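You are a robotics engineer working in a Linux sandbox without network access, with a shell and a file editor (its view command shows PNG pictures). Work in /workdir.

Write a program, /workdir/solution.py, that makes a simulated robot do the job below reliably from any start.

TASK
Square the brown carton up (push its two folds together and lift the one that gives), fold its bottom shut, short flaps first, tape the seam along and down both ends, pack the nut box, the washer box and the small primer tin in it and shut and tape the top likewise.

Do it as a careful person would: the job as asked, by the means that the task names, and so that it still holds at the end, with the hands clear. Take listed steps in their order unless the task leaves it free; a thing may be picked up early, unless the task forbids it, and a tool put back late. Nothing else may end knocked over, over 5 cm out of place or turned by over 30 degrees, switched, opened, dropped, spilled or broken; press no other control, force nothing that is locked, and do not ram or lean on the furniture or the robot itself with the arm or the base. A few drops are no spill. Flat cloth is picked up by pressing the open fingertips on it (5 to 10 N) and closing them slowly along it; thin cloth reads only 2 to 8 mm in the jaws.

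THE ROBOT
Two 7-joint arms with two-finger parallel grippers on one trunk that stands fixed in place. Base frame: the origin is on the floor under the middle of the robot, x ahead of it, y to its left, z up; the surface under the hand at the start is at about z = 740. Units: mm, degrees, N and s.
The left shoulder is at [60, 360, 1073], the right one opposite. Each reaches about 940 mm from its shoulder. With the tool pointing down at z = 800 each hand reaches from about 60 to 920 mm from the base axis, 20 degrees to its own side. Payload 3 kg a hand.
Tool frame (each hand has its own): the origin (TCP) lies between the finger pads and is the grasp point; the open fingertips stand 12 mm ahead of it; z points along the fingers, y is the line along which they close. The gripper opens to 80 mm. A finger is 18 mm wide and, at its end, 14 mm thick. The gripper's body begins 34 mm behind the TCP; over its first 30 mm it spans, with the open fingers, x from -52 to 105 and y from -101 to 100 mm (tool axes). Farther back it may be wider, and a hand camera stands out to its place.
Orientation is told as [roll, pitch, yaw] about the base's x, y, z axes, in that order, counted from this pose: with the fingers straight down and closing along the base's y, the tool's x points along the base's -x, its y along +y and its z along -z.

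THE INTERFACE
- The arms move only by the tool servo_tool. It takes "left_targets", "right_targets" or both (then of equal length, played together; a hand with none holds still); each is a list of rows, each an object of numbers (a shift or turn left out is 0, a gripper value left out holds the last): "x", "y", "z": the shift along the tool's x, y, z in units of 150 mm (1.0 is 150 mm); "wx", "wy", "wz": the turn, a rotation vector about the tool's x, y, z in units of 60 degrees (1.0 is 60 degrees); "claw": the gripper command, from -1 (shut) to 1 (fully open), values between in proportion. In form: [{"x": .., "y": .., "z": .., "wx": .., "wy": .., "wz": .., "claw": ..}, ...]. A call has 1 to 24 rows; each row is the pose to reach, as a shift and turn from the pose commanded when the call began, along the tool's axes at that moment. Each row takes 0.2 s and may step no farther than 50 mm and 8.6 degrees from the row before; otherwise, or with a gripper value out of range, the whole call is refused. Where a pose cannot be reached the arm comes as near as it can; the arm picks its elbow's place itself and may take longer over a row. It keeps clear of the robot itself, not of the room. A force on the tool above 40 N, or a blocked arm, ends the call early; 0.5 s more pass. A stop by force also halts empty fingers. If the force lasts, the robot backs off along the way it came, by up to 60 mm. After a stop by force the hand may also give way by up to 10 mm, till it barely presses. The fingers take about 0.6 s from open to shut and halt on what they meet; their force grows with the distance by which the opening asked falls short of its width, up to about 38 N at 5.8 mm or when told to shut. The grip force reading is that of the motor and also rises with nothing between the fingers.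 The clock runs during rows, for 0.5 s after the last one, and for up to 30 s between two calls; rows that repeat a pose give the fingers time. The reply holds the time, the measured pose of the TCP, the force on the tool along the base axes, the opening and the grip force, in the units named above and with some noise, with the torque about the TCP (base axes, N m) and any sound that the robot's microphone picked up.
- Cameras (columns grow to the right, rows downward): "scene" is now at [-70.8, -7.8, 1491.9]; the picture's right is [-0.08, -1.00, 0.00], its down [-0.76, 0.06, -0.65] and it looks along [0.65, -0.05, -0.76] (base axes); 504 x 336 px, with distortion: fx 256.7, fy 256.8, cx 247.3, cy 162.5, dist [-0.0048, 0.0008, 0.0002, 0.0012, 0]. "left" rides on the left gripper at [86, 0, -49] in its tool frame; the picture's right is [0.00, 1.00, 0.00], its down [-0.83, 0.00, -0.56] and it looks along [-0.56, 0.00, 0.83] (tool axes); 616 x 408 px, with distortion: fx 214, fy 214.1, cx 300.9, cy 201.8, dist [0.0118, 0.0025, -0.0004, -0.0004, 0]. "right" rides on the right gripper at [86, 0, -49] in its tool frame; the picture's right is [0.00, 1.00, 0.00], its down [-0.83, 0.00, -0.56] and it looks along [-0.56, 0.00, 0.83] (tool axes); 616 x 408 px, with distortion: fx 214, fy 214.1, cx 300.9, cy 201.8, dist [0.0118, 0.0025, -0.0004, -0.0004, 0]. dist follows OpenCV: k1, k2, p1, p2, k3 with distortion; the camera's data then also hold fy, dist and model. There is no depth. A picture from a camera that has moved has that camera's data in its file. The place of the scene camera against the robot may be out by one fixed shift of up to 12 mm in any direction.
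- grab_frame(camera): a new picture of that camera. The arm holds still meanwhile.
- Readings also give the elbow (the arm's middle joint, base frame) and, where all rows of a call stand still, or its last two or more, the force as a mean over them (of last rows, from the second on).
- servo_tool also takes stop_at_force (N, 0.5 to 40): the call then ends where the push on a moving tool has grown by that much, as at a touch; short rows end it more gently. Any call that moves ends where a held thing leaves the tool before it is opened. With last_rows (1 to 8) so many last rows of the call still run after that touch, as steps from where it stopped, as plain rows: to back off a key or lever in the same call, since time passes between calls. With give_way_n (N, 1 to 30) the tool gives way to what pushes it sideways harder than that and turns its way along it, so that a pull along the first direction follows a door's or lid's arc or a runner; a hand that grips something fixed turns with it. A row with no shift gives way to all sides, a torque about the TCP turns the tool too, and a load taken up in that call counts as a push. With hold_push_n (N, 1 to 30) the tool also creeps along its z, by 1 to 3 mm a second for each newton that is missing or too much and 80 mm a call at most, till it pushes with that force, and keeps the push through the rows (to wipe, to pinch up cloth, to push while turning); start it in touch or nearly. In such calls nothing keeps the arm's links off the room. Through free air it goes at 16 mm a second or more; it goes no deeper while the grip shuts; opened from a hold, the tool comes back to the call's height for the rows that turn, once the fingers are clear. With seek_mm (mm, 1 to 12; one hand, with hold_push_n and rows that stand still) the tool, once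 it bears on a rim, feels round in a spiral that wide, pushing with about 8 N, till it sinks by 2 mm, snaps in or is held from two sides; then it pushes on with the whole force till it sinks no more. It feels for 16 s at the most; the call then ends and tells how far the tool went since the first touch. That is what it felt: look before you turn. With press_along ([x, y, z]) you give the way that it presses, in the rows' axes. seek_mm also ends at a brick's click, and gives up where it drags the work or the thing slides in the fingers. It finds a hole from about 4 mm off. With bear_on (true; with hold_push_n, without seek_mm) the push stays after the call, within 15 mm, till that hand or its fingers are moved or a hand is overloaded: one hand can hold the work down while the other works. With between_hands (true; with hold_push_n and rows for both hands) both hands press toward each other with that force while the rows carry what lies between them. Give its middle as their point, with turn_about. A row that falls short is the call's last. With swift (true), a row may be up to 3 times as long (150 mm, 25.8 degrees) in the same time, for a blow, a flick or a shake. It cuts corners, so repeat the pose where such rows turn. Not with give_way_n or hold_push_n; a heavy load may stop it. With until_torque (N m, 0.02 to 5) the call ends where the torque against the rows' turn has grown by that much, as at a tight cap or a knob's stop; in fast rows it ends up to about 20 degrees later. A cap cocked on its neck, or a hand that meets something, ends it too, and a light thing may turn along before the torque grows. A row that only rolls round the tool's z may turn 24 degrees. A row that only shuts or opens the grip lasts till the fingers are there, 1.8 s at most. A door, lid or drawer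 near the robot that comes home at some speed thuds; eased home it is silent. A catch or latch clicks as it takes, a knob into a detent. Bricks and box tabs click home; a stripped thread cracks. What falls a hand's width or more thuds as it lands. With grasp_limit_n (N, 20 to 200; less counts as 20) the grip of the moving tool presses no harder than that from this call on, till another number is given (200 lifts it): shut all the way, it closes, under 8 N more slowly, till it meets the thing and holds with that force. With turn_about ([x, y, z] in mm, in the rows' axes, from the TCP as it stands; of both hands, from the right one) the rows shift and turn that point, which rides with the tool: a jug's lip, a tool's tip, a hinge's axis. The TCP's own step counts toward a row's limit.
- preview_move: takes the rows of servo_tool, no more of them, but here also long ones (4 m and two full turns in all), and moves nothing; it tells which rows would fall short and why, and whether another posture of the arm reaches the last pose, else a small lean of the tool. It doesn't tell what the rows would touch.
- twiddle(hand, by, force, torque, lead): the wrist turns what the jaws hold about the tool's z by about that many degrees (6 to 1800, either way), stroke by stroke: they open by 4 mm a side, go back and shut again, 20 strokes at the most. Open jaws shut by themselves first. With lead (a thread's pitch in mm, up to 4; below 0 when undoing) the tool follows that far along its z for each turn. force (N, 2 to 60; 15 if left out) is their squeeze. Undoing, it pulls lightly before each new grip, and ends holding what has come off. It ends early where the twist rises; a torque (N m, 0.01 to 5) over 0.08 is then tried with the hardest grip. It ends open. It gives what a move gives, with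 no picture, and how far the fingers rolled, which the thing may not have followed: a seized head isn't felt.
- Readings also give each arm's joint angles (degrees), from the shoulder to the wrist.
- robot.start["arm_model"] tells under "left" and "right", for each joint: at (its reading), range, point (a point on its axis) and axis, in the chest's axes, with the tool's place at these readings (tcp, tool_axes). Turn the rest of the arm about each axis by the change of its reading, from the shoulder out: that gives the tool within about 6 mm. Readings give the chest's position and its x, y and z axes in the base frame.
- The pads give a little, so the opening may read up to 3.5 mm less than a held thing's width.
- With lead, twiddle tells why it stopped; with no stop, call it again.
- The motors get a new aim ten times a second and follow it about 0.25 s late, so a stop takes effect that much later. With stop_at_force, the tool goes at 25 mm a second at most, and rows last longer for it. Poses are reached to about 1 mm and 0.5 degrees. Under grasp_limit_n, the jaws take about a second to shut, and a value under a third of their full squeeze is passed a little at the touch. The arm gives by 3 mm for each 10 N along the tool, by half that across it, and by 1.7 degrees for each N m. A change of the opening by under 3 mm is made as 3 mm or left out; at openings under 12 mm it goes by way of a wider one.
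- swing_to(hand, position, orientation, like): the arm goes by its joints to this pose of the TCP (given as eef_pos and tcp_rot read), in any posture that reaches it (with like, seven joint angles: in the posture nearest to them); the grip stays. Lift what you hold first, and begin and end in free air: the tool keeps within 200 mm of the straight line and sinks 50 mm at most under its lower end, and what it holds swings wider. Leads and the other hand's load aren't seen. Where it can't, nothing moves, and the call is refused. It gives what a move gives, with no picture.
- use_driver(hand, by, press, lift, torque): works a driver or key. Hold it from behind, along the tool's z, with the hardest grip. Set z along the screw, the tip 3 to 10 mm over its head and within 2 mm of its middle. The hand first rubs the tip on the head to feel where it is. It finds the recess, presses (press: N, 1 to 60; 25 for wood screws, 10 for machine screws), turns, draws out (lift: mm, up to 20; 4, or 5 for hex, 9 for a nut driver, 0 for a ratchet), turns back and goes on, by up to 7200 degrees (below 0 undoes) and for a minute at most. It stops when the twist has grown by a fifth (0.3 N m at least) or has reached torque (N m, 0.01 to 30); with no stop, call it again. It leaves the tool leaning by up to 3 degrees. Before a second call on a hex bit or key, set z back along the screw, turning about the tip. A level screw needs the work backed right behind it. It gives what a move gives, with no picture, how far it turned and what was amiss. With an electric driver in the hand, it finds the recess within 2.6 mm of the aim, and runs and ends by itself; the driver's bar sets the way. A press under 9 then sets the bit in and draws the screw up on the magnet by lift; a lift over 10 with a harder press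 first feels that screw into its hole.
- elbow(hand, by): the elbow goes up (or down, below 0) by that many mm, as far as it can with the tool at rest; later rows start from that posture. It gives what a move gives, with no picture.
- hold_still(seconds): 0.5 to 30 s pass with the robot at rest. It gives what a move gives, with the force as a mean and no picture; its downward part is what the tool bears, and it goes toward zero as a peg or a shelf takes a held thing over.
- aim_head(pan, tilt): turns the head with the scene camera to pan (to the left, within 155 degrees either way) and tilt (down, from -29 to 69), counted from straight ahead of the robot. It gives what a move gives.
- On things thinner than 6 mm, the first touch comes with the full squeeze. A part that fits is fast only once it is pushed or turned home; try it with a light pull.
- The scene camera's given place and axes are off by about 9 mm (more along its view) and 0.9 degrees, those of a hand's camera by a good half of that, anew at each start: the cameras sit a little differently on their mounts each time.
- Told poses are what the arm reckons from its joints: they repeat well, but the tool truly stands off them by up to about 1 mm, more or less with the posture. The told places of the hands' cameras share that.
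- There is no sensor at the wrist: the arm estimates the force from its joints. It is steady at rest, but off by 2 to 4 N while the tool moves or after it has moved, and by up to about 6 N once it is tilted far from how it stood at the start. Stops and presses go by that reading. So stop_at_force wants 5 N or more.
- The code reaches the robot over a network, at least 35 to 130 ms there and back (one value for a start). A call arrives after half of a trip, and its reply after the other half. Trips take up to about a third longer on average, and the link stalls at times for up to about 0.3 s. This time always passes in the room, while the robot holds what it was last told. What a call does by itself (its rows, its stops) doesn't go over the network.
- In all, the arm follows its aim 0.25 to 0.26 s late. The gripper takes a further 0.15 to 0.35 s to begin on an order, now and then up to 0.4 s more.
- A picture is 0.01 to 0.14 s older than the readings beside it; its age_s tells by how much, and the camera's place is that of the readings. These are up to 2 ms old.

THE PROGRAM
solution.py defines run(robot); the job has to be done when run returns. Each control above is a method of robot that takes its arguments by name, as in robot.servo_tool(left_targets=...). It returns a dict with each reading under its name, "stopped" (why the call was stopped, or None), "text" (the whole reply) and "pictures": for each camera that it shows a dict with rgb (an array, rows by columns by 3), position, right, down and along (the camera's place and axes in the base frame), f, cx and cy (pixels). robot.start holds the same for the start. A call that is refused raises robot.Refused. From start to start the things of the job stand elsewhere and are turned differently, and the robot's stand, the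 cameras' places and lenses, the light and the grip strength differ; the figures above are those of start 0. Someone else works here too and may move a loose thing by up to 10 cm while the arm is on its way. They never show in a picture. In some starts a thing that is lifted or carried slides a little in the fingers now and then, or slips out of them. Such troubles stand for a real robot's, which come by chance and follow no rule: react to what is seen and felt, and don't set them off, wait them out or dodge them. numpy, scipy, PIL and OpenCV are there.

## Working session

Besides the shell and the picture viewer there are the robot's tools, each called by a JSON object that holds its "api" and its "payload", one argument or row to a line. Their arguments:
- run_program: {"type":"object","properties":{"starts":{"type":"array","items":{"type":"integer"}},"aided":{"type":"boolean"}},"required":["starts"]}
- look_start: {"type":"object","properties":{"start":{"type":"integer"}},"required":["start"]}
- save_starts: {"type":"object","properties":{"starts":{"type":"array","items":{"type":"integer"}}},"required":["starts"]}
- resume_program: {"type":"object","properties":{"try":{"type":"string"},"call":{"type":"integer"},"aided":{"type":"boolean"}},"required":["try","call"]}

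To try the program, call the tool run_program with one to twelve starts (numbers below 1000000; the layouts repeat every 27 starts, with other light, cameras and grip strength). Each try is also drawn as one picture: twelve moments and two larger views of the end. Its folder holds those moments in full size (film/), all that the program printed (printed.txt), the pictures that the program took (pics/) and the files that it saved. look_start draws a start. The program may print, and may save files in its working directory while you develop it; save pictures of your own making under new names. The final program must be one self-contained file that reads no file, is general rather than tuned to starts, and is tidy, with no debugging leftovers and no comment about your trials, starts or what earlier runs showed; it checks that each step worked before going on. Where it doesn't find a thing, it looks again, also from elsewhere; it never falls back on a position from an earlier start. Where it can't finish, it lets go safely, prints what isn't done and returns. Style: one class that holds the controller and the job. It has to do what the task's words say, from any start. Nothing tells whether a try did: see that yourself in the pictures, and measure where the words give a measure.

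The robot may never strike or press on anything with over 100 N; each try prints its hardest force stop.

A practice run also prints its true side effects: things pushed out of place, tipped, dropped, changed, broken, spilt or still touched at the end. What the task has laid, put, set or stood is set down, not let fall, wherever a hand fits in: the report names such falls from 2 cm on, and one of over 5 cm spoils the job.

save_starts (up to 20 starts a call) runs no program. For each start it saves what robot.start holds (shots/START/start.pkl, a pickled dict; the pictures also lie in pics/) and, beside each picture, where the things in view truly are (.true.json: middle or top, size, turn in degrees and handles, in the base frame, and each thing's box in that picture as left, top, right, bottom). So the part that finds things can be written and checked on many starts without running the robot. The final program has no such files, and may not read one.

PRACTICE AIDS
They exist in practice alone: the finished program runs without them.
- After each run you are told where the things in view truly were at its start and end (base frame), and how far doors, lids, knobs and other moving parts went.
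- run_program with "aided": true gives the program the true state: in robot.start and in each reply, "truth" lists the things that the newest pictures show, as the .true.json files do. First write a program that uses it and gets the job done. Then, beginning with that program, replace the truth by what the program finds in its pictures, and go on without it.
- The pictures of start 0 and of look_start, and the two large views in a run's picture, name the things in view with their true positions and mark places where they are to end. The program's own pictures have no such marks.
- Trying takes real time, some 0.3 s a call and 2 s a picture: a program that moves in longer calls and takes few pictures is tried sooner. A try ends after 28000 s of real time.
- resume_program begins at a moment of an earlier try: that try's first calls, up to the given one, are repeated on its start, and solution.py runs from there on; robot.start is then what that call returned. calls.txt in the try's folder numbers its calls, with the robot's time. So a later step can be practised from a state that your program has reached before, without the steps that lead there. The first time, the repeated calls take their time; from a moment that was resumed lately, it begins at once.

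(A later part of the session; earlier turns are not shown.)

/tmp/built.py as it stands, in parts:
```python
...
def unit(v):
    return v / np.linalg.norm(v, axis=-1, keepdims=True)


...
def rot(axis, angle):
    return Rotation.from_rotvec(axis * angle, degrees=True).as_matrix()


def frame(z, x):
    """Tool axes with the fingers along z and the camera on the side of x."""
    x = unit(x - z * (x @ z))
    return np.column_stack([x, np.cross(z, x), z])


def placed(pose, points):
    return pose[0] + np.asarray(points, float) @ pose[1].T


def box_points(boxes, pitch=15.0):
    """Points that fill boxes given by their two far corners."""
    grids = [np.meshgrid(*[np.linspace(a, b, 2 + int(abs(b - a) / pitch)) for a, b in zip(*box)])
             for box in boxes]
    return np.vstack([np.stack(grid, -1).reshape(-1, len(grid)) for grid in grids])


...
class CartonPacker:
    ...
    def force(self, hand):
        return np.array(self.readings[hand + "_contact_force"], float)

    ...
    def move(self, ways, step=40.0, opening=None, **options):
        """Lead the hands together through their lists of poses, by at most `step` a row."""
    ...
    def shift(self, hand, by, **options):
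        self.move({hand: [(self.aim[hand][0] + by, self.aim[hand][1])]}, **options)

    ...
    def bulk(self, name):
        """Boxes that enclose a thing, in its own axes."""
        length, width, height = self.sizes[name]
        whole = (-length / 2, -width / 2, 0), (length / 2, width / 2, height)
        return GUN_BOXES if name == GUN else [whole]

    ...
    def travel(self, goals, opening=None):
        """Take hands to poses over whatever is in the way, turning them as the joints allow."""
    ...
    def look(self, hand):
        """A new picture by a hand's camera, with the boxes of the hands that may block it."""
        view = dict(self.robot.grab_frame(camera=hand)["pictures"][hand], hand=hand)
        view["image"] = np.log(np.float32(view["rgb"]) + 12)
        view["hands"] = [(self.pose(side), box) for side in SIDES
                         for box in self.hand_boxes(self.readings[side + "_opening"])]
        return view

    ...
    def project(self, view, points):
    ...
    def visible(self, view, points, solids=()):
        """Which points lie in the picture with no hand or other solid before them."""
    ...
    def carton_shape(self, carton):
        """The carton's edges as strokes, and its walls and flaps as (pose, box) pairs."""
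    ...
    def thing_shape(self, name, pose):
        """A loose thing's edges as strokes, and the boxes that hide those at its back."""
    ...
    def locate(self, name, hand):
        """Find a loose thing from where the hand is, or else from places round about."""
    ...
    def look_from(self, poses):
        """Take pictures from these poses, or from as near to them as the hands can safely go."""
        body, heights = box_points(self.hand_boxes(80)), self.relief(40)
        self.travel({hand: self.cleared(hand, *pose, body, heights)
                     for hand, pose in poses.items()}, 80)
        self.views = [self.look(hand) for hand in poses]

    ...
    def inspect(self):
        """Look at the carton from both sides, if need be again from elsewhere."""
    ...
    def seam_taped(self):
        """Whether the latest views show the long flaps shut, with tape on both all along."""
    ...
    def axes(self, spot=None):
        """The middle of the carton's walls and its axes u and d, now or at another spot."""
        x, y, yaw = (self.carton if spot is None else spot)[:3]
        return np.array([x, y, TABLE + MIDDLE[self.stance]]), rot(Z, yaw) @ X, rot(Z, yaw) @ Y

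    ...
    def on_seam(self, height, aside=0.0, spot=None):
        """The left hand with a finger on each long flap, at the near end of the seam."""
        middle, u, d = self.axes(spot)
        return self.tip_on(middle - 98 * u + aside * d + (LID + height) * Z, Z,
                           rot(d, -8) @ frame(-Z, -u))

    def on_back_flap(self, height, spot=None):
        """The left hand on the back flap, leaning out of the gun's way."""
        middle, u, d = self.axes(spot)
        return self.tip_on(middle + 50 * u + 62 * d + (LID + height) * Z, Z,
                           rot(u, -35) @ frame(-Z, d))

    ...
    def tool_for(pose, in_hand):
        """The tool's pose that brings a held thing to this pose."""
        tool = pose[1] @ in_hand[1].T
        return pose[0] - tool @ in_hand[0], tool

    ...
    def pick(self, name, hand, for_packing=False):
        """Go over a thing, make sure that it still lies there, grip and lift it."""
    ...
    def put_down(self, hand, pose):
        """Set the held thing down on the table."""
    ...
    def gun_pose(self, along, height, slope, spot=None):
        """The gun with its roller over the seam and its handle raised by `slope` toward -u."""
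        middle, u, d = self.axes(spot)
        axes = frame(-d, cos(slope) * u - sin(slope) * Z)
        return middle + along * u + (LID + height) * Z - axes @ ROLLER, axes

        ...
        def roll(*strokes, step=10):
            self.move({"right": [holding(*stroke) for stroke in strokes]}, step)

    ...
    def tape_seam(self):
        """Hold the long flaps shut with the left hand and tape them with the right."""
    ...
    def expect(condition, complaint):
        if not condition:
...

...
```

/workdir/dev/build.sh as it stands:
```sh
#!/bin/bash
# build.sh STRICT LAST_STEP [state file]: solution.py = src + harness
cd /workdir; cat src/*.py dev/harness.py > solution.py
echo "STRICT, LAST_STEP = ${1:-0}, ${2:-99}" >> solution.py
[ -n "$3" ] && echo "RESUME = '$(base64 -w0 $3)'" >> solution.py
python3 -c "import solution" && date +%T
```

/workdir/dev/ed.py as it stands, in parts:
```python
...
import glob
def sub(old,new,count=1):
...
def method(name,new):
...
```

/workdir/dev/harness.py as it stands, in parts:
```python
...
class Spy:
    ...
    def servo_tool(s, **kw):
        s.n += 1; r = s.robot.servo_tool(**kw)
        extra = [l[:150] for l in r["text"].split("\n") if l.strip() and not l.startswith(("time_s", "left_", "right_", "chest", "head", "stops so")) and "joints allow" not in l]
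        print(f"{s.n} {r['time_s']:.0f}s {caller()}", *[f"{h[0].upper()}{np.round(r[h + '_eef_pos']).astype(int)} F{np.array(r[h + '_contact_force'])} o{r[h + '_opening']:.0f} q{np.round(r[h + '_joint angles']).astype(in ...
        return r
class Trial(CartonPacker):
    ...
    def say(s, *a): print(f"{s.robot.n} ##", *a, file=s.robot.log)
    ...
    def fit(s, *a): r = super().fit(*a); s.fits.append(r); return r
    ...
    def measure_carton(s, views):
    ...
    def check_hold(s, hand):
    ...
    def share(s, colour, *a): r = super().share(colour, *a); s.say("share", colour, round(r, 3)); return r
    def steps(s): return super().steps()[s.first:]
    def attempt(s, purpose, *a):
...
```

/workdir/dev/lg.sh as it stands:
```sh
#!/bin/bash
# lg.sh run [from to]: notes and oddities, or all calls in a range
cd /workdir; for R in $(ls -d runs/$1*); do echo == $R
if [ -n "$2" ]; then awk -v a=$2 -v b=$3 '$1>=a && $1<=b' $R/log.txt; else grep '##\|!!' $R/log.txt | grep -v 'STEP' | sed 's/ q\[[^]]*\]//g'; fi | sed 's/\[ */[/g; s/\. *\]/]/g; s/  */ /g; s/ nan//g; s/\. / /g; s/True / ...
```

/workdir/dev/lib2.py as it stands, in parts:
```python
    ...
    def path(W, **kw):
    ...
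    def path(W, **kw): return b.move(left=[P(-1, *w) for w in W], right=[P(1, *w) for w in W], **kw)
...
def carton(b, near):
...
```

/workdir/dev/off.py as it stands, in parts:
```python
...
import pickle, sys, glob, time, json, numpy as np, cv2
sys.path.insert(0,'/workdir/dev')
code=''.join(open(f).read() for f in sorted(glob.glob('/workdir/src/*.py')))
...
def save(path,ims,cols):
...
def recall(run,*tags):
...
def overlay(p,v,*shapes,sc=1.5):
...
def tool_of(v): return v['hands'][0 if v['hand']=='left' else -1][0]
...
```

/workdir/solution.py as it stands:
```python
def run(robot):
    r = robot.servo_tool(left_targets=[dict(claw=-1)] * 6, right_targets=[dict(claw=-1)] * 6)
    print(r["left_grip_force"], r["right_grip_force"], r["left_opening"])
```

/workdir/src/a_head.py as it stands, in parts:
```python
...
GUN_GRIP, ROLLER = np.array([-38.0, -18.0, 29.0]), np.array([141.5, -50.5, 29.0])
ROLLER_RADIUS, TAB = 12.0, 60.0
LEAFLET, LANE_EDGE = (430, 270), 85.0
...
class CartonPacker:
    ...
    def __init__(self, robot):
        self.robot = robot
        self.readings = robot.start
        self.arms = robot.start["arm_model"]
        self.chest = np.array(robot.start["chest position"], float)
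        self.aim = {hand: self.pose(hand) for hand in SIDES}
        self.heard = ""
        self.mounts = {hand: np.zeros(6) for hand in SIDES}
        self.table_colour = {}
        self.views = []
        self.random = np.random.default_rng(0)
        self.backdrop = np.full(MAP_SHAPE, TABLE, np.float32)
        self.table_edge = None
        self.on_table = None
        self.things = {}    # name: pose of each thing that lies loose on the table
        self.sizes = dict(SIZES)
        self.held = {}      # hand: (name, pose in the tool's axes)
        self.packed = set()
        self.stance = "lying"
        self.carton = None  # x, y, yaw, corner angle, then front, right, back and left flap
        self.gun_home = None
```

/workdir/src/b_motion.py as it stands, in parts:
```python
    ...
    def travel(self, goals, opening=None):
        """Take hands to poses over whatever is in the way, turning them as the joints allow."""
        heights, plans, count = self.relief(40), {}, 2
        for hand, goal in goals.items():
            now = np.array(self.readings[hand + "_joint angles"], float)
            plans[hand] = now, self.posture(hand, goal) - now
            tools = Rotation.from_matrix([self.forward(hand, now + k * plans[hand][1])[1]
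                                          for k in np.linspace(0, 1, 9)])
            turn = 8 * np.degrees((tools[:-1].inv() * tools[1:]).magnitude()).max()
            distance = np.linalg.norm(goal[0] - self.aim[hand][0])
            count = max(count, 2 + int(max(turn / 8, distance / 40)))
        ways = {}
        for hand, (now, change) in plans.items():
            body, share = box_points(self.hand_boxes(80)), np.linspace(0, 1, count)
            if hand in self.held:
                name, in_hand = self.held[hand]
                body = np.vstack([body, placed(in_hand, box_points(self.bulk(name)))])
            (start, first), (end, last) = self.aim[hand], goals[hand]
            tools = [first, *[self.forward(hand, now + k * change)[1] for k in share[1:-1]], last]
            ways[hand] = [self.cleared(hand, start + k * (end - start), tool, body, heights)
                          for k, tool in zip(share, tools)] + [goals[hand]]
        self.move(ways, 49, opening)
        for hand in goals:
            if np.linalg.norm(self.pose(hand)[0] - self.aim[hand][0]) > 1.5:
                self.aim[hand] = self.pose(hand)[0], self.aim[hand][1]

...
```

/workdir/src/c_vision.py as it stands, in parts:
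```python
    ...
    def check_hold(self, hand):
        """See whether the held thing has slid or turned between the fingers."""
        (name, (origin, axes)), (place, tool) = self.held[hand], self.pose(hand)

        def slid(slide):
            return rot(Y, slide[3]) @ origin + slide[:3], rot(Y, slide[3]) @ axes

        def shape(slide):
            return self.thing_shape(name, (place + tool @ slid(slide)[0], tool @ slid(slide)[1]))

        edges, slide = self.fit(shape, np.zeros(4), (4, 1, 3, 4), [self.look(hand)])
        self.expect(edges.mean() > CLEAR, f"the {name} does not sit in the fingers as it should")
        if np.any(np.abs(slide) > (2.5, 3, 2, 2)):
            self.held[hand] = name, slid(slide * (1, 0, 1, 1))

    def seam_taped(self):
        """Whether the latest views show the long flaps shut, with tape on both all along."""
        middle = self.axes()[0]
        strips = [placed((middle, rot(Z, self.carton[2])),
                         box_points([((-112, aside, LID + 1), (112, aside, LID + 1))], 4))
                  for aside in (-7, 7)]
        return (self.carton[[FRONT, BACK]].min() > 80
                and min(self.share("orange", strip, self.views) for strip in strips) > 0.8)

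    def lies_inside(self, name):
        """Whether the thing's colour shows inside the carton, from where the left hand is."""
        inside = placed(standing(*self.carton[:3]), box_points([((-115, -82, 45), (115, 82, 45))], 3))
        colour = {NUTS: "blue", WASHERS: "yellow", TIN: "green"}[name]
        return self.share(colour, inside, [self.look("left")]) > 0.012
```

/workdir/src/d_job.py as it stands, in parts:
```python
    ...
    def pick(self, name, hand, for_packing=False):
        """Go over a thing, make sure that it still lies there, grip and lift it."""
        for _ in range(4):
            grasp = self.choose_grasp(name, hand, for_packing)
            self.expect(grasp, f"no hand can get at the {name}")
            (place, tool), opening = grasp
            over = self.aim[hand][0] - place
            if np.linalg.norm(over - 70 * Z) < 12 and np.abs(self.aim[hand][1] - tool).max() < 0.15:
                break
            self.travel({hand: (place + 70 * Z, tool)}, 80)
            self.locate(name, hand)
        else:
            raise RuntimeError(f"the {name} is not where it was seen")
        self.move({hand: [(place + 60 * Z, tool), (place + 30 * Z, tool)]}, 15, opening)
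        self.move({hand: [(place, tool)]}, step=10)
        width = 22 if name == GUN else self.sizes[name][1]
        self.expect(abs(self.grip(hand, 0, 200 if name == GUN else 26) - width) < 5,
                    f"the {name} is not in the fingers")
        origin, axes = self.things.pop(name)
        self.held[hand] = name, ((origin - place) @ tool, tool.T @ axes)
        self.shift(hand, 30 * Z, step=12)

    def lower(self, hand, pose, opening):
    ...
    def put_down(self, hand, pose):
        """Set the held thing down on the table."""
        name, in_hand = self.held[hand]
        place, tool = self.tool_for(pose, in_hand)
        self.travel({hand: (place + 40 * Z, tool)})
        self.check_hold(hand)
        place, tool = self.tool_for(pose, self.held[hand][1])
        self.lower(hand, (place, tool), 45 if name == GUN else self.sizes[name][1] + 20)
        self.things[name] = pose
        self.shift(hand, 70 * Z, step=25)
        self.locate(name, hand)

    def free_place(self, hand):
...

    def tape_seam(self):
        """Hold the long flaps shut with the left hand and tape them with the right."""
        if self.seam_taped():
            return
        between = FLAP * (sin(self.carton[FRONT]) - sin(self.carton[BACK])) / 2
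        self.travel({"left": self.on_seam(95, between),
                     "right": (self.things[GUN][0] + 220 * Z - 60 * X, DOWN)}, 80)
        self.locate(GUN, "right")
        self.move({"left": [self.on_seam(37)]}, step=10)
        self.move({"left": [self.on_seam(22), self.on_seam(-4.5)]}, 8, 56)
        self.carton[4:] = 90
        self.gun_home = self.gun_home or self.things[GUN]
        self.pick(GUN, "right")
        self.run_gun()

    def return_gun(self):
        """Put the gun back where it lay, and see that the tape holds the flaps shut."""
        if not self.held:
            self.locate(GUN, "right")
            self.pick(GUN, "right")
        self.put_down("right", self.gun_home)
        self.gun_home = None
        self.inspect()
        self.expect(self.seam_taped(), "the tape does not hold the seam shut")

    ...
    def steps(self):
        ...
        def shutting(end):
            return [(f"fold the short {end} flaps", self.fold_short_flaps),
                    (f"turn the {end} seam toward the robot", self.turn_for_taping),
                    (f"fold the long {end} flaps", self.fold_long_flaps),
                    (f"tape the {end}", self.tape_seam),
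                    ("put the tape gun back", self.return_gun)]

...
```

View /tmp/o.png

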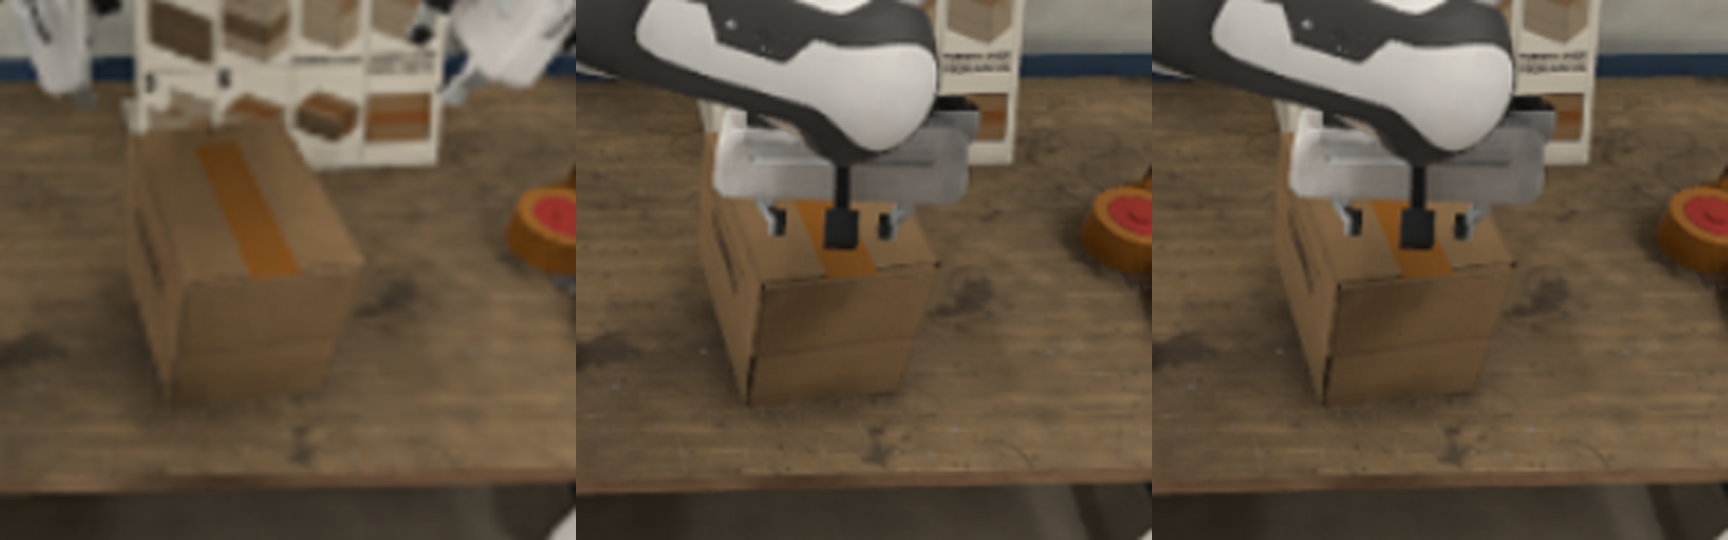

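{"api": "run_program", "payload": {
  "starts": [12,7,103],
  "aided": true
}}

```text
start 12: the program ran to its end; ended at 3 s after 1 calls; force stops 0; side effects: none; picture: runs/063_start12/film.png
truly, at the start (base frame, mm): nut box middle [540.0, 126.0, 759.0], turned -112.0 degrees; brown carton inside top [651.0, -181.0, 828.0], turned -137.0 degrees; washer box middle [722.0, 37.0, 756.0], turned -117.0 degrees; small primer tin middle [614.0, 237.0, 760.0], turned 70.0 degrees; brown carton back bottom flap middle [493.0, -260.0, 752.0], turned to 0.0 degrees (shut 90.0, open 0.0); brown carton back wall middle [557.0, -329.0, 752.0], turned to 178.0 degrees (shut 90.0, open 0.0); brown carton right bottom flap middle [470.0, -287.0, 745.0], turned to -0.0 degrees (shut 90.0, open 0.0); brown carton front bottom flap middle [617.0, -145.0, 742.0], turned to 0.0 degrees (shut 90.0, open 0.0); brown carton back top flap middle [621.0, -398.0, 752.0], turned to 0.0 degrees (shut 90.0, open 0.0); brown carton left bottom flap middle [646.0, -124.0, 749.0], turned to 0.0 degrees (shut 90.0, open 0.0); brown carton left wall middle [707.0, -190.0, 749.0], turned to 2.0 degrees (shut 90.0, open 0.0); brown carton front top flap middle [745.0, -282.0, 742.0], turned to 0.0 degrees (shut 90.0, open 0.0); brown carton left top flap middle [768.0, -256.0, 749.0], turned to 0.0 degrees (shut 90.0, open 0.0)
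truly, at the end (base frame, mm): nut box middle [540.0, 126.0, 759.0], turned -112.0 degrees; brown carton inside top [651.0, -181.0, 828.0], turned -137.0 degrees; washer box middle [722.0, 37.0, 756.0], turned -117.0 degrees; small primer tin middle [614.0, 237.0, 760.0], turned 70.0 degrees; brown carton back bottom flap middle [493.0, -260.0, 752.0], turned to 0.0 degrees (shut 90.0, open 0.0); brown carton back wall middle [557.0, -329.0, 752.0], turned to 178.0 degrees (shut 90.0, open 0.0); brown carton right bottom flap middle [470.0, -287.0, 745.0], turned to -0.0 degrees (shut 90.0, open 0.0); brown carton front bottom flap middle [617.0, -145.0, 742.0], turned to 0.0 degrees (shut 90.0, open 0.0); brown carton back top flap middle [621.0, -398.0, 752.0], turned to 0.0 degrees (shut 90.0, open 0.0); brown carton left bottom flap middle [646.0, -124.0, 749.0], turned to 0.0 degrees (shut 90.0, open 0.0); brown carton left wall middle [707.0, -190.0, 749.0], turned to 2.0 degrees (shut 90.0, open 0.0); brown carton front top flap middle [745.0, -282.0, 742.0], turned to 0.0 degrees (shut 90.0, open 0.0); brown carton left top flap middle [768.0, -256.0, 749.0], turned to 0.0 degrees (shut 90.0, open 0.0)
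truly, parts that move: brown carton back bottom flap turns from 90 (shut) to 0 (open) degrees: 0 at the start, 0 to 0 on the way, 0 at the end; brown carton back wall turns from 90 (shut) to 0 (open) degrees: 178 at the start, 178 to 178 on the way, 178 at the end; brown carton right bottom flap turns from 90 (shut) to 0 (open) degrees: -0 at the start, -0 to -0 on the way, -0 at the end; brown carton front bottom flap turns from 90 (shut) to 0 (open) degrees: 0 at the start, 0 to 0 on the way, 0 at the end; brown carton back top flap turns from 90 (shut) to 0 (open) degrees: 0 at the start, 0 to 0 on the way, 0 at the end; brown carton left bottom flap turns from 90 (shut) to 0 (open) degrees: 0 at the start, 0 to 0 on the way, 0 at the end; brown carton left wall turns from 90 (shut) to 0 (open) degrees: 2 at the start, 2 to 2 on the way, 2 at the end; brown carton front top flap turns from 90 (shut) to 0 (open) degrees: 0 at the start, 0 to 0 on the way, 0 at the end
15.8 18.9 0.0

start 7: the program ran to its end; ended at 3 s after 1 calls; force stops 0; side effects: none; picture: runs/063_start7/film.png
truly, at the start (base frame, mm): brown carton middle [624.0, -200.0, 742.0], turned -83.0 degrees; nut box middle [702.0, 14.0, 759.0], turned -88.0 degrees; brown carton inside top [580.0, -206.0, 828.0], turned -83.0 degrees; washer box middle [828.0, 53.0, 756.0], turned -174.0 degrees; small primer tin middle [629.0, 113.0, 760.0], turned 17.0 degrees; brown carton left bottom flap middle [531.0, -176.0, 749.0], turned to 0.0 degrees (shut 90.0, open 0.0); brown carton front bottom flap middle [531.0, -212.0, 742.0], turned to 0.0 degrees (shut 90.0, open 0.0); brown carton back bottom flap middle [551.0, -380.0, 752.0], turned to 0.0 degrees (shut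 90.0, open 0.0); brown carton left wall middle [620.0, -166.0, 749.0], turned to 2.0 degrees (shut 90.0, open 0.0); brown carton back wall middle [644.0, -369.0, 752.0], turned to 178.0 degrees (shut 90.0, open 0.0); brown carton left top flap middle [709.0, -155.0, 749.0], turned to 0.0 degrees (shut 90.0, open 0.0); brown carton front top flap middle [717.0, -189.0, 742.0], turned to 0.0 degrees (shut 90.0, open 0.0); brown carton back top flap middle [738.0, -358.0, 752.0], turned to 0.0 degrees (shut 90.0, open 0.0)
truly, at the end (base frame, mm): brown carton middle [624.0, -200.0, 742.0], turned -83.0 degrees; nut box middle [702.0, 14.0, 759.0], turned -88.0 degrees; brown carton inside top [580.0, -206.0, 828.0], turned -83.0 degrees; washer box middle [828.0, 53.0, 756.0], turned -174.0 degrees; small primer tin middle [629.0, 113.0, 760.0], turned 17.0 degrees; brown carton left bottom flap middle [531.0, -176.0, 749.0], turned to 0.0 degrees (shut 90.0, open 0.0); brown carton front bottom flap middle [531.0, -212.0, 742.0], turned to 0.0 degrees (shut 90.0, open 0.0); brown carton back bottom flap middle [551.0, -380.0, 752.0], turned to 0.0 degrees (shut 90.0, open 0.0); brown carton left wall middle [620.0, -166.0, 749.0], turned to 2.0 degrees (shut 90.0, open 0.0); brown carton back wall middle [644.0, -369.0, 752.0], turned to 178.0 degrees (shut 90.0, open 0.0); brown carton left top flap middle [709.0, -155.0, 749.0], turned to 0.0 degrees (shut 90.0, open 0.0); brown carton front top flap middle [717.0, -189.0, 742.0], turned to 0.0 degrees (shut 90.0, open 0.0); brown carton back top flap middle [738.0, -358.0, 752.0], turned to 0.0 degrees (shut 90.0, open 0.0)
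truly, parts that move: brown carton left bottom flap turns from 90 (shut) to 0 (open) degrees: 0 at the start, 0 to 0 on the way, 0 at the end; brown carton front bottom flap turns from 90 (shut) to 0 (open) degrees: 0 at the start, 0 to 0 on the way, 0 at the end; brown carton back bottom flap turns from 90 (shut) to 0 (open) degrees: 0 at the start, 0 to 0 on the way, 0 at the end; brown carton left wall turns from 90 (shut) to 0 (open) degrees: 2 at the start, 2 to 2 on the way, 2 at the end; brown carton back wall turns from 90 (shut) to 0 (open) degrees: 178 at the start, 178 to 178 on the way, 178 at the end; brown carton left top flap turns from 90 (shut) to 0 (open) degrees: 0 at the start, 0 to 0 on the way, 0 at the end; brown carton front top flap turns from 90 (shut) to 0 (open) degrees: 0 at the start, 0 to 0 on the way, 0 at the end; brown carton back top flap turns from 90 (shut) to 0 (open) degrees: 0 at the start, 0 to 0 on the way, 0 at the end
29.0 29.0 0.0

start 103: the program ran to its end; ended at 2 s after 1 calls; force stops 0; side effects: none; picture: runs/063_start103/film.png
truly, at the start (base frame, mm): brown carton middle [740.0, -115.0, 742.0], turned -90.0 degrees; nut box middle [691.0, 84.0, 759.0], turned 156.0 degrees; brown carton inside top [695.0, -115.0, 828.0], turned -90.0 degrees; washer box middle [594.0, 77.0, 756.0], turned 99.0 degrees; small primer tin middle [591.0, 172.0, 760.0], turned -163.0 degrees; brown carton back bottom flap middle [646.0, -285.0, 752.0], turned to 0.0 degrees (shut 90.0, open 0.0); brown carton back wall middle [740.0, -285.0, 752.0], turned to 178.0 degrees (shut 90.0, open 0.0); brown carton front bottom flap middle [646.0, -115.0, 742.0], turned to 0.0 degrees (shut 90.0, open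 0.0); brown carton left bottom flap middle [650.0, -80.0, 749.0], turned to 0.0 degrees (shut 90.0, open 0.0); brown carton left wall middle [740.0, -80.0, 749.0], turned to 2.0 degrees (shut 90.0, open 0.0); brown carton back top flap middle [834.0, -285.0, 752.0], turned to 0.0 degrees (shut 90.0, open 0.0)
truly, at the end (base frame, mm): brown carton middle [740.0, -115.0, 742.0], turned -90.0 degrees; nut box middle [691.0, 84.0, 759.0], turned 156.0 degrees; brown carton inside top [695.0, -115.0, 828.0], turned -90.0 degrees; washer box middle [594.0, 77.0, 756.0], turned 99.0 degrees; small primer tin middle [591.0, 172.0, 760.0], turned -163.0 degrees; brown carton back bottom flap middle [646.0, -285.0, 752.0], turned to 0.0 degrees (shut 90.0, open 0.0); brown carton back wall middle [740.0, -285.0, 752.0], turned to 178.0 degrees (shut 90.0, open 0.0); brown carton front bottom flap middle [646.0, -115.0, 742.0], turned to 0.0 degrees (shut 90.0, open 0.0); brown carton left bottom flap middle [650.0, -80.0, 749.0], turned to 0.0 degrees (shut 90.0, open 0.0); brown carton left wall middle [740.0, -80.0, 749.0], turned to 2.0 degrees (shut 90.0, open 0.0); brown carton back top flap middle [834.0, -285.0, 752.0], turned to 0.0 degrees (shut 90.0, open 0.0)
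truly, parts that move: brown carton back bottom flap turns from 90 (shut) to 0 (open) degrees: 0 at the start, 0 to 0 on the way, 0 at the end; brown carton back wall turns from 90 (shut) to 0 (open) degrees: 178 at the start, 178 to 178 on the way, 178 at the end; brown carton front bottom flap turns from 90 (shut) to 0 (open) degrees: 0 at the start, 0 to 0 on the way, 0 at the end; brown carton left bottom flap turns from 90 (shut) to 0 (open) degrees: 0 at the start, 0 to 0 on the way, 0 at the end; brown carton left wall turns from 90 (shut) to 0 (open) degrees: 2 at the start, 2 to 2 on the way, 2 at the end; brown carton back top flap turns from 90 (shut) to 0 (open) degrees: 0 at the start, 0 to 0 on the way, 0 at the end
22.8 22.6 0.0
```

```bash
cd /workdir; cat > /tmp/t.py <<'E'
import sys; sys.path.insert(0,'/workdir/dev')
from ed import *
sub("ROLLER_RADIUS, TAB = 12.0, 60.0","ROLLER_RADIUS, TAB = 12.0, 57.0")
method('run_gun','''    def roll(self, *strokes, step=8):
        """Lead the held gun through poses given as for gun_pose."""
        in_hand = self.held["right"][1]
        self.move({"right": [self.tool_for(self.gun_pose(*stroke), in_hand)
                             for stroke in strokes]}, step)

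    def press_roller(self, stroke, way, unloaded):
        """Press the roller on in small steps till it pushes firmly; give how far that took."""
        normal = -way[0] * self.axes()[1] - way[1] * Z
        for extra in (0, 1.5, 3, 4.5):
            self.roll(stroke + extra * np.array(way), step=4)
            if (self.force("right") - unloaded) @ normal > 6.5:
                break
        return extra

    def run_gun(self):
        """Roll the tape up the far wall, along the seam and down the near wall, and cut it."""
        _, u, d = self.axes()
        self.travel({"right": self.tool_for(self.gun_pose(END + 28, 40, 93), self.held["right"][1])})
        self.check_hold("right")
        self.roll((END + 28, 30, 93), (END + 24, -TAB, 94), step=20)
        unloaded = self.force("right")
        # Pushed across, the gun gives in the fingers, so the roller is aimed well into the wall.
        self.roll((END + 1, -TAB, 95), (END, -3, 95), (END + 1, 6, 94), (END - 2, 9.5, 93), step=5)
        extra = self.press_roller((END - 9, 9, 92), (0, -1, 0), unloaded)
        self.roll((50, 8.5 - extra, 92))

        place, tool = self.aim["left"]
        self.move({"left": [(place + 40 * Z - 20 * u, tool), (place + 50 * Z + 160 * d, tool)]})
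        self.travel({"left": self.on_back_flap(40)}, 76)
        self.move({"left": [self.on_back_flap(-7)]}, step=8)

        self.roll((-40, 8.5 - extra, 65), (-80, 8 - extra, 45), (-110, 6.5 - extra, 30), step=12)
        self.roll((2 - END, 7.5, 25), (-END - 6, 7, 20), (-END - 10.5, 2, 20), (-END - 12.5, -5, 20),
                  (-END - 13, -16, 18))
        along = -END - 9.5
        along += self.press_roller((along, -16, 18), (1, 0, 0), self.force("right"))
        self.roll((along + 0.5, -36, 15), (along + 1, -TAB - 2, 15), step=5)
        for slopes in ((27, 39, 51), (57,), (63,)):
            self.roll(*[(along, -TAB - 2, slope) for slope in slopes], step=15)
            if "snap" in self.heard:
                break
        self.expect("snap" in self.heard, "the tape was not cut")
        self.roll((-END - 32, -TAB, 48), step=15)
        self.shift("right", 60 * Z - 20 * u - 150 * d)
        self.shift("left", 60 * Z)
''')
method('tape_seam','''    def tape_seam(self):
        """Hold the long flaps shut with the left hand, tape them and put the gun back."""
        if not self.seam_taped():
            between = FLAP * (sin(self.carton[FRONT]) - sin(self.carton[BACK])) / 2
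            self.travel({"left": self.on_seam(95, between),
                         "right": (self.things[GUN][0] + 220 * Z - 60 * X, DOWN)}, 80)
            self.locate(GUN, "right")
            self.move({"left": [self.on_seam(37)]}, step=10)
            self.move({"left": [self.on_seam(22), self.on_seam(-4.5)]}, 8, 56)
            self.carton[4:] = 90
            self.pick(GUN, "right")
            self.run_gun()
        elif self.gun_home:
            self.pick(GUN, "right")
        if self.gun_home:
            self.put_down("right", self.gun_home)
        self.expect(self.seam_taped(), "the tape does not cover the seam and both ends")
''')
method('return_gun','')
sub('''                    (f"tape the {end}", self.tape_seam),
                    ("put the tape gun back", self.return_gun)]''','''                    (f"tape the {end}", self.tape_seam)]''')
sub('''        origin, axes = self.things.pop(name)
''','''        origin, axes = self.things.pop(name)
        if name == GUN and not self.gun_home:
            self.gun_home = origin, axes
''')
sub('''        self.things[name] = pose
        self.shift(hand, 70''','''        self.things[name] = pose
        if name == GUN:
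            self.gun_home = None
        self.shift(hand, 70''')
sub("        self.gun_home = None\n\n    # ---","        self.gun_home = None  # where the gun lay, for as long as it is away from there\n\n    # ---")
method('seam_taped','''    def seam_taped(self):
        """Whether the long flaps are shut, with tape all along them and down both end walls."""
        if self.carton[[FRONT, BACK]].min() < 70:
            return False
        middle, u, d = self.axes()
        corners = {hand: side * unit(0.9 * d - u) for hand, side in SIDES.items()}
        self.look_from({hand: (middle + 215 * out + (LID + 85) * Z, frame(unit(-Z - 0.3 * out), out))
                        for hand, out in corners.items()})
        if not self.measure_carton(self.views):
            self.inspect()
        (middle, u, d), plates = self.axes(), self.carton_shape(self.carton)[1]
        track = [(along, LID + 1) for along in range(-108, 109, 12)]
        track += product((-END - 1, END + 1), LID - np.arange(14, 41, 8))
        across = np.array([-50, -42, -34, -14, -7, 7, 14, 34, 42, 50])
        contrasts = np.zeros(len(track))
        for view, (index, (along, height)) in product(self.views, enumerate(track)):
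            points = middle + along * u + height * Z + across[:, None] * d
            if self.visible(view, points, plates[::3]).all():
                columns, rows = np.rint(self.project(view, points)).astype(int).T
                red = cv2.blur(view["image"][:, :, 0] - view["image"][:, :, 1], (3, 3))[rows, columns]
                contrasts[index] = max(contrasts[index], red[np.abs(across) < 20].mean()
                                       - red[np.abs(across) > 20].mean())
        return self.tape_shows(contrasts)

    def tape_shows(self, contrasts):
        return contrasts.min() > 0.04
''')
E
python3 /tmp/t.py; python3 - <<'E'
s=open('/workdir/dev/harness.py').read()
s=s.replace("    def steps(s)","    def tape_shows(s, c): s.say('tape', np.round(100 * c).astype(int)); return super().tape_shows(c)\n    def press_roller(s, *a): r = super().press_roller(*a); s.say('extra', r); return r\n    def steps(s)")
s=s.replace("o{r[h + '_opening']:.0f} q","o{r[h + '_opening']:.0f} g{r[h + '_grip_force']:.0f} q")
open('/workdir/dev/harness.py','w').write(s)
E
dev/build.sh 1 99 runs/059_start12/state102.z
```

```text
09:15:14Traceback (most recent call last):
  File "/tmp/t.py", line 82, in <module>
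    sub("        self.gun_home = None\n\n    # ---","        self.gun_home = None  # where the gun lay, for as long as it is away from there\n\n    # ---")
    ~~~^^^^^^^^^^^^^^^^^^^^^^^^^^^^^^^^^^^^^^^^^^^^^^^^^^^^^^^^^^^^^^^^^^^^^^^^^^^^^^^^^^^^^^^^^^^^^^^^^^^^^^^^^^^^^^^^^^^^^^^^^^^^^^^^^^^^^^^^^^^^^^^^^^^^
  File "/workdir/dev/ed.py", line 5, in sub
    assert len(hits)==1,(len(hits),old[:70]); s=open(hits[0]).read()
           ^^^^^^^^^^^^
AssertionError: (0, '        self.gun_home = None\n\n    # ---')
```

{"api": "resume_program", "payload": {
  "try": "059_start12",
  "call": 102,
  "aided": true
}}

```text
start 12: the program ran to its end; ended at 263 s after 17 calls; force stops 0; side effects: parcel back bottom is still touched; parcel front bottom is still touched; parcel gun is still touched; picture: runs/064_start12/film.png
truly, at the start (base frame, mm): nut box middle [540.0, 126.0, 759.0], turned -112.0 degrees; brown carton inside top [651.0, -181.0, 828.0], turned -137.0 degrees; washer box middle [722.0, 37.0, 756.0], turned -117.0 degrees; small primer tin middle [614.0, 237.0, 760.0], turned 70.0 degrees; brown carton back bottom flap middle [493.0, -260.0, 752.0], turned to 0.0 degrees (shut 90.0, open 0.0); brown carton back wall middle [557.0, -329.0, 752.0], turned to 178.0 degrees (shut 90.0, open 0.0); brown carton right bottom flap middle [470.0, -287.0, 745.0], turned to -0.0 degrees (shut 90.0, open 0.0); brown carton front bottom flap middle [617.0, -145.0, 742.0], turned to 0.0 degrees (shut 90.0, open 0.0); brown carton back top flap middle [621.0, -398.0, 752.0], turned to 0.0 degrees (shut 90.0, open 0.0); brown carton left bottom flap middle [646.0, -124.0, 749.0], turned to 0.0 degrees (shut 90.0, open 0.0); brown carton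 left wall middle [707.0, -190.0, 749.0], turned to 2.0 degrees (shut 90.0, open 0.0); brown carton front top flap middle [745.0, -282.0, 742.0], turned to 0.0 degrees (shut 90.0, open 0.0); brown carton left top flap middle [768.0, -256.0, 749.0], turned to 0.0 degrees (shut 90.0, open 0.0)
truly, at the end (base frame, mm): brown carton middle [613.0, -273.0, 876.0], turned 8.0 degrees; nut box middle [540.0, 126.0, 759.0], turned -112.0 degrees; brown carton inside top [601.0, -187.0, 921.0], turned 8.0 degrees; washer box middle [740.0, 189.0, 756.0], turned -20.0 degrees; small primer tin middle [614.0, 237.0, 760.0], turned 70.0 degrees; brown carton left bottom flap middle [523.0, -198.0, 923.0], turned to 89.7 degrees (shut 90.0, open 0.0); red tape gun middle [806.0, -143.0, 1110.0], turned 107.0 degrees; brown carton left wall middle [481.0, -204.0, 876.0], turned to 89.8 degrees (shut 90.0, open 0.0); brown carton back bottom flap middle [595.0, -144.0, 927.0], turned to 90.0 degrees (shut 90.0, open 0.0); brown carton front bottom flap middle [607.0, -230.0, 927.0], turned to 89.8 degrees (shut 90.0, open 0.0); brown carton back wall middle [589.0, -101.0, 876.0], turned to 90.2 degrees (shut 90.0, open 0.0); brown carton left top flap middle [481.0, -204.0, 787.0], turned to 0.0 degrees (shut 90.0, open 0.0); brown carton right bottom flap middle [679.0, -176.0, 923.0], turned to 89.7 degrees (shut 90.0, open 0.0); brown carton back top flap middle [589.0, -101.0, 783.0], turned to 0.8 degrees (shut 90.0, open 0.0); brown carton right wall middle [722.0, -170.0, 876.0], turned to 89.8 degrees (shut 90.0, open 0.0); brown carton right top flap middle [722.0, -170.0, 787.0], turned to -0.0 degrees (shut 90.0, open 0.0)
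truly, parts that move: brown carton back bottom flap turns from 90 (shut) to 0 (open) degrees: 0 at the start, 0 to 90 on the way, 90 at the end; brown carton back wall turns from 90 (shut) to 0 (open) degrees: 178 at the start, 89.7 to 178 on the way, 90.2 at the end; brown carton right bottom flap turns from 90 (shut) to 0 (open) degrees: -0 at the start, -0 to 91.2 on the way, 89.7 at the end; brown carton front bottom flap turns from 90 (shut) to 0 (open) degrees: 0 at the start, 0 to 90 on the way, 89.8 at the end; brown carton back top flap turns from 90 (shut) to 0 (open) degrees: 0 at the start, 0 to 0.8 on the way, 0.8 at the end; brown carton left bottom flap turns from 90 (shut) to 0 (open) degrees: 0 at the start, 0 to 91.1 on the way, 89.7 at the end; brown carton left wall turns from 90 (shut) to 0 (open) degrees: 2 at the start, 2 to 90.3 on the way, 89.8 at the end; brown carton front top flap turns from 90 (shut) to 0 (open) degrees: 0 at the start, 0 to 4.4 on the way, 1.6 at the end
Trying to tape the bottom: the tape gun does not sit in the fingers as it should.
```

```bash
cd /workdir; W=220 dev/lg.sh 064
```

```text
== runs/064_start12
106 measure tape gun m1.00 e0.39 [674.2 -626.6 -7] err [0.2 0.4 0] tilt 0
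110 measure tape gun m0.87 e0.38 [675.7 -627.4 -7.1] err [1.7 -0.4 -0.1] tilt 0
117 hold tape gun e0.07 n72 [1.3 -2.3 2.6 1.2]
117 RECOVER
```

```bash
cd /workdir; W=220 dev/lg.sh 064 111 118; python3 - <<'E'
import sys; sys.path.insert(0,'/workdir/dev')
from off import *
ims=[]
for run,tag in (('064','117r'),('059','115r')):
    p,(v,)=recall(run,tag)
    (name,(origin,axes)),(place,tool)=p.held[v['hand']],tool_of(v)
    g=[t for t in v['truth'] if 'gun' in t['name']][0]; print((np.array(g['centre'])-place)@tool,(np.array(g['handles'][0])-place)@tool,g['tilt'])
    sh=lambda s:p.thing_shape(name,(place+tool@(rot(Y,s[3])@origin+s[:3]),tool@rot(Y,s[3])@axes))
    ims.append(overlay(p,v,sh(np.zeros(4)),sc=1))
save('/tmp/o.png',ims,2)
E
```

```text
== runs/064_start12
111 252s pick<tape_seam R[635 -640 799] F[-0.8 -0.1 0.3] o45 g0 q[-24 38 -2 106 2 36 -20] 
112 254s pick<tape_seam R[636 -640 769] F[-0.8 -1.4 0.1] o45 g0 q[-24 42 -2 104 2 34 -20] 
113 256s grip<pick R[635 -640 769] F[-0.4 -1.2 -0.2] o22 g24 q[-24 42 -2 105 2 34 -20] 
114 257s pick<tape_seam R[635 -640 798] F[0.4 -0.8 -6.2] o22 g24 q[-24 38 -2 106 2 36 -20] 
115 262s travel<run_gun R[784 -185 1146] F[-3.9 -2.1 -7] o22 g24 q[-17 44 23 68 68 88 71] 
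116 263s travel<run_gun R[792 -158 1146] F[-3.6 0.1 -6] o22 g24 q[-15 50 25 62 70 90 75] 
117 hold tape gun e0.07 n72 [1.3 -2.3 2.6 1.2]
117 RECOVER
[-34.9   17.62  12.64] [ 54.18  -0.02 -17.29] 109
[-36.41  17.58  -0.25] [57.05  0.32  0.4 ] 90
```

View /tmp/o.png

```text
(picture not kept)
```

```bash
cd /workdir; python3 - <<'E'
s=open('/tmp/t.py').read()
s="import sys; sys.path.insert(0,'/workdir/dev')\nfrom ed import *\n"+s[s.index("method('seam_taped'"):]
exec(s)
sub('''right, back and left flap
        self.gun_home = None
''','''right, back and left flap
        self.gun_home = None  # where the gun lay, for as long as it is away from there
''')
sub('''                body = np.vstack([body, placed(in_hand, box_points(self.bulk(name)))])
''','''                load = placed(in_hand, box_points(self.bulk(name)))
                body = np.vstack([body, load, load @ rot(Y, -DROOP)])
''')
sub("ROLLER_RADIUS, TAB = 12.0, 57.0","ROLLER_RADIUS, TAB, DROOP = 12.0, 57.0, 20.0")
sub('''        self.travel({hand: (place + 40 * Z, tool)})
        self.check_hold(hand)
        place, tool = self.tool_for(pose, self.held[hand][1])
''','''        self.travel({hand: (place + (85 if name == GUN else 40) * Z, tool)})
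''')
sub('''        edges, slide = self.fit(shape, np.zeros(4), (4, 1, 3, 4), [self.look(hand)])
        self.expect(edges.mean() > CLEAR, f"the {name} does not sit in the fingers as it should")
''','''        views = [self.look(hand)]
        edges, slide = max((self.fit(shape, np.array([0, 0, deeper, turn]), (4, 1, 3, 4), views)
                            for deeper, turn in product((0, 6), (0, -12, 12))),
                           key=lambda found: found[0].mean())
        self.expect(edges.mean() > SURE and abs(slide[3]) < 7,
                    f"the {name} has turned in the fingers")
''')
E
dev/build.sh 0 99 runs/059_start12/state102.z
```

```text
09:22:50
```

{"api": "resume_program", "payload": {
  "try": "059_start12",
  "call": 102,
  "aided": true
}}

```text
start 12: the program ran to its end; ended at 421 s after 101 calls; force stops 1, the hardest at 60 N; side effects: parcel left is still touched; picture: runs/065_start12/film.png
truly, at the start (base frame, mm): nut box middle [540.0, 126.0, 759.0], turned -112.0 degrees; brown carton inside top [651.0, -181.0, 828.0], turned -137.0 degrees; washer box middle [722.0, 37.0, 756.0], turned -117.0 degrees; small primer tin middle [614.0, 237.0, 760.0], turned 70.0 degrees; brown carton back bottom flap middle [493.0, -260.0, 752.0], turned to 0.0 degrees (shut 90.0, open 0.0); brown carton back wall middle [557.0, -329.0, 752.0], turned to 178.0 degrees (shut 90.0, open 0.0); brown carton right bottom flap middle [470.0, -287.0, 745.0], turned to -0.0 degrees (shut 90.0, open 0.0); brown carton front bottom flap middle [617.0, -145.0, 742.0], turned to 0.0 degrees (shut 90.0, open 0.0); brown carton back top flap middle [621.0, -398.0, 752.0], turned to 0.0 degrees (shut 90.0, open 0.0); brown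 carton left bottom flap middle [646.0, -124.0, 749.0], turned to 0.0 degrees (shut 90.0, open 0.0); brown carton left wall middle [707.0, -190.0, 749.0], turned to 2.0 degrees (shut 90.0, open 0.0); brown carton front top flap middle [745.0, -282.0, 742.0], turned to 0.0 degrees (shut 90.0, open 0.0); brown carton left top flap middle [768.0, -256.0, 749.0], turned to 0.0 degrees (shut 90.0, open 0.0)
truly, at the end (base frame, mm): brown carton middle [264.0, -311.0, 809.0], turned 3.0 degrees; nut box middle [540.0, 126.0, 759.0], turned -112.0 degrees; brown carton inside top [231.0, -224.0, 840.0], turned 3.0 degrees; washer box middle [740.0, 189.0, 756.0], turned -20.0 degrees; small primer tin middle [614.0, 237.0, 760.0], turned 70.0 degrees; brown carton right wall middle [353.0, -219.0, 892.0], turned to 87.7 degrees (shut 90.0, open 0.0); red tape gun middle [682.0, -628.0, 769.0], turned -7.0 degrees; brown carton right top flap middle [415.0, -219.0, 826.0], turned to -0.0 degrees (shut 90.0, open 0.0); brown carton right bottom flap middle [290.0, -219.0, 897.0], turned to 89.7 degrees (shut 90.0, open 0.0); brown carton front top flap middle [328.0, -310.0, 741.0], turned to 0.5 degrees (shut 90.0, open 0.0); brown carton front bottom flap middle [228.0, -267.0, 846.0], turned to 89.7 degrees (shut 90.0, open 0.0)
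truly, parts that move: brown carton back bottom flap turns from 90 (shut) to 0 (open) degrees: 0 at the start, 0 to 90.3 on the way, 89.6 at the end; brown carton back wall turns from 90 (shut) to 0 (open) degrees: 178 at the start, 90.1 to 178 on the way, 92.3 at the end; brown carton right bottom flap turns from 90 (shut) to 0 (open) degrees: -0 at the start, -0 to 90 on the way, 89.7 at the end; brown carton front bottom flap turns from 90 (shut) to 0 (open) degrees: 0 at the start, 0 to 90.2 on the way, 89.7 at the end; brown carton back top flap turns from 90 (shut) to 0 (open) degrees: 0 at the start, -0.3 to 1.4 on the way, 0.1 at the end; brown carton left bottom flap turns from 90 (shut) to 0 (open) degrees: 0 at the start, 0 to 90 on the way, 89.7 at the end; brown carton left wall turns from 90 (shut) to 0 (open) degrees: 2 at the start, 2 to 89.9 on the way, 87.7 at the end; brown carton front top flap turns from 90 (shut) to 0 (open) degrees: 0 at the start, 0 to 1.5 on the way, 0.5 at the end
Trying to tape the bottom: stopped in row 10 (right hand): the force on the tool passed its limit at 60 N (the readings are from after the stop); the commanded pose is now the measured one.
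Trying to tape the bottom: the carton does not show clearly.
Trying to tape the bottom: the carton does not show clearly.
Trying to tape the bottom: the carton does not show clearly.
Trying to clear the hands: the carton does not show clearly.
Trying to clear the hands: the carton does not show clearly.
Trying to clear the hands: the carton does not show clearly.
Trying to clear the hands: the carton does not show clearly.
Not done: tape the bottom; turn the carton upright; turn the carton toward the goods; pack the nut box; pack the washer box; pack the small primer tin; fold the short top flaps; turn the top seam toward the robot; fold the long top flaps; tape the top
```

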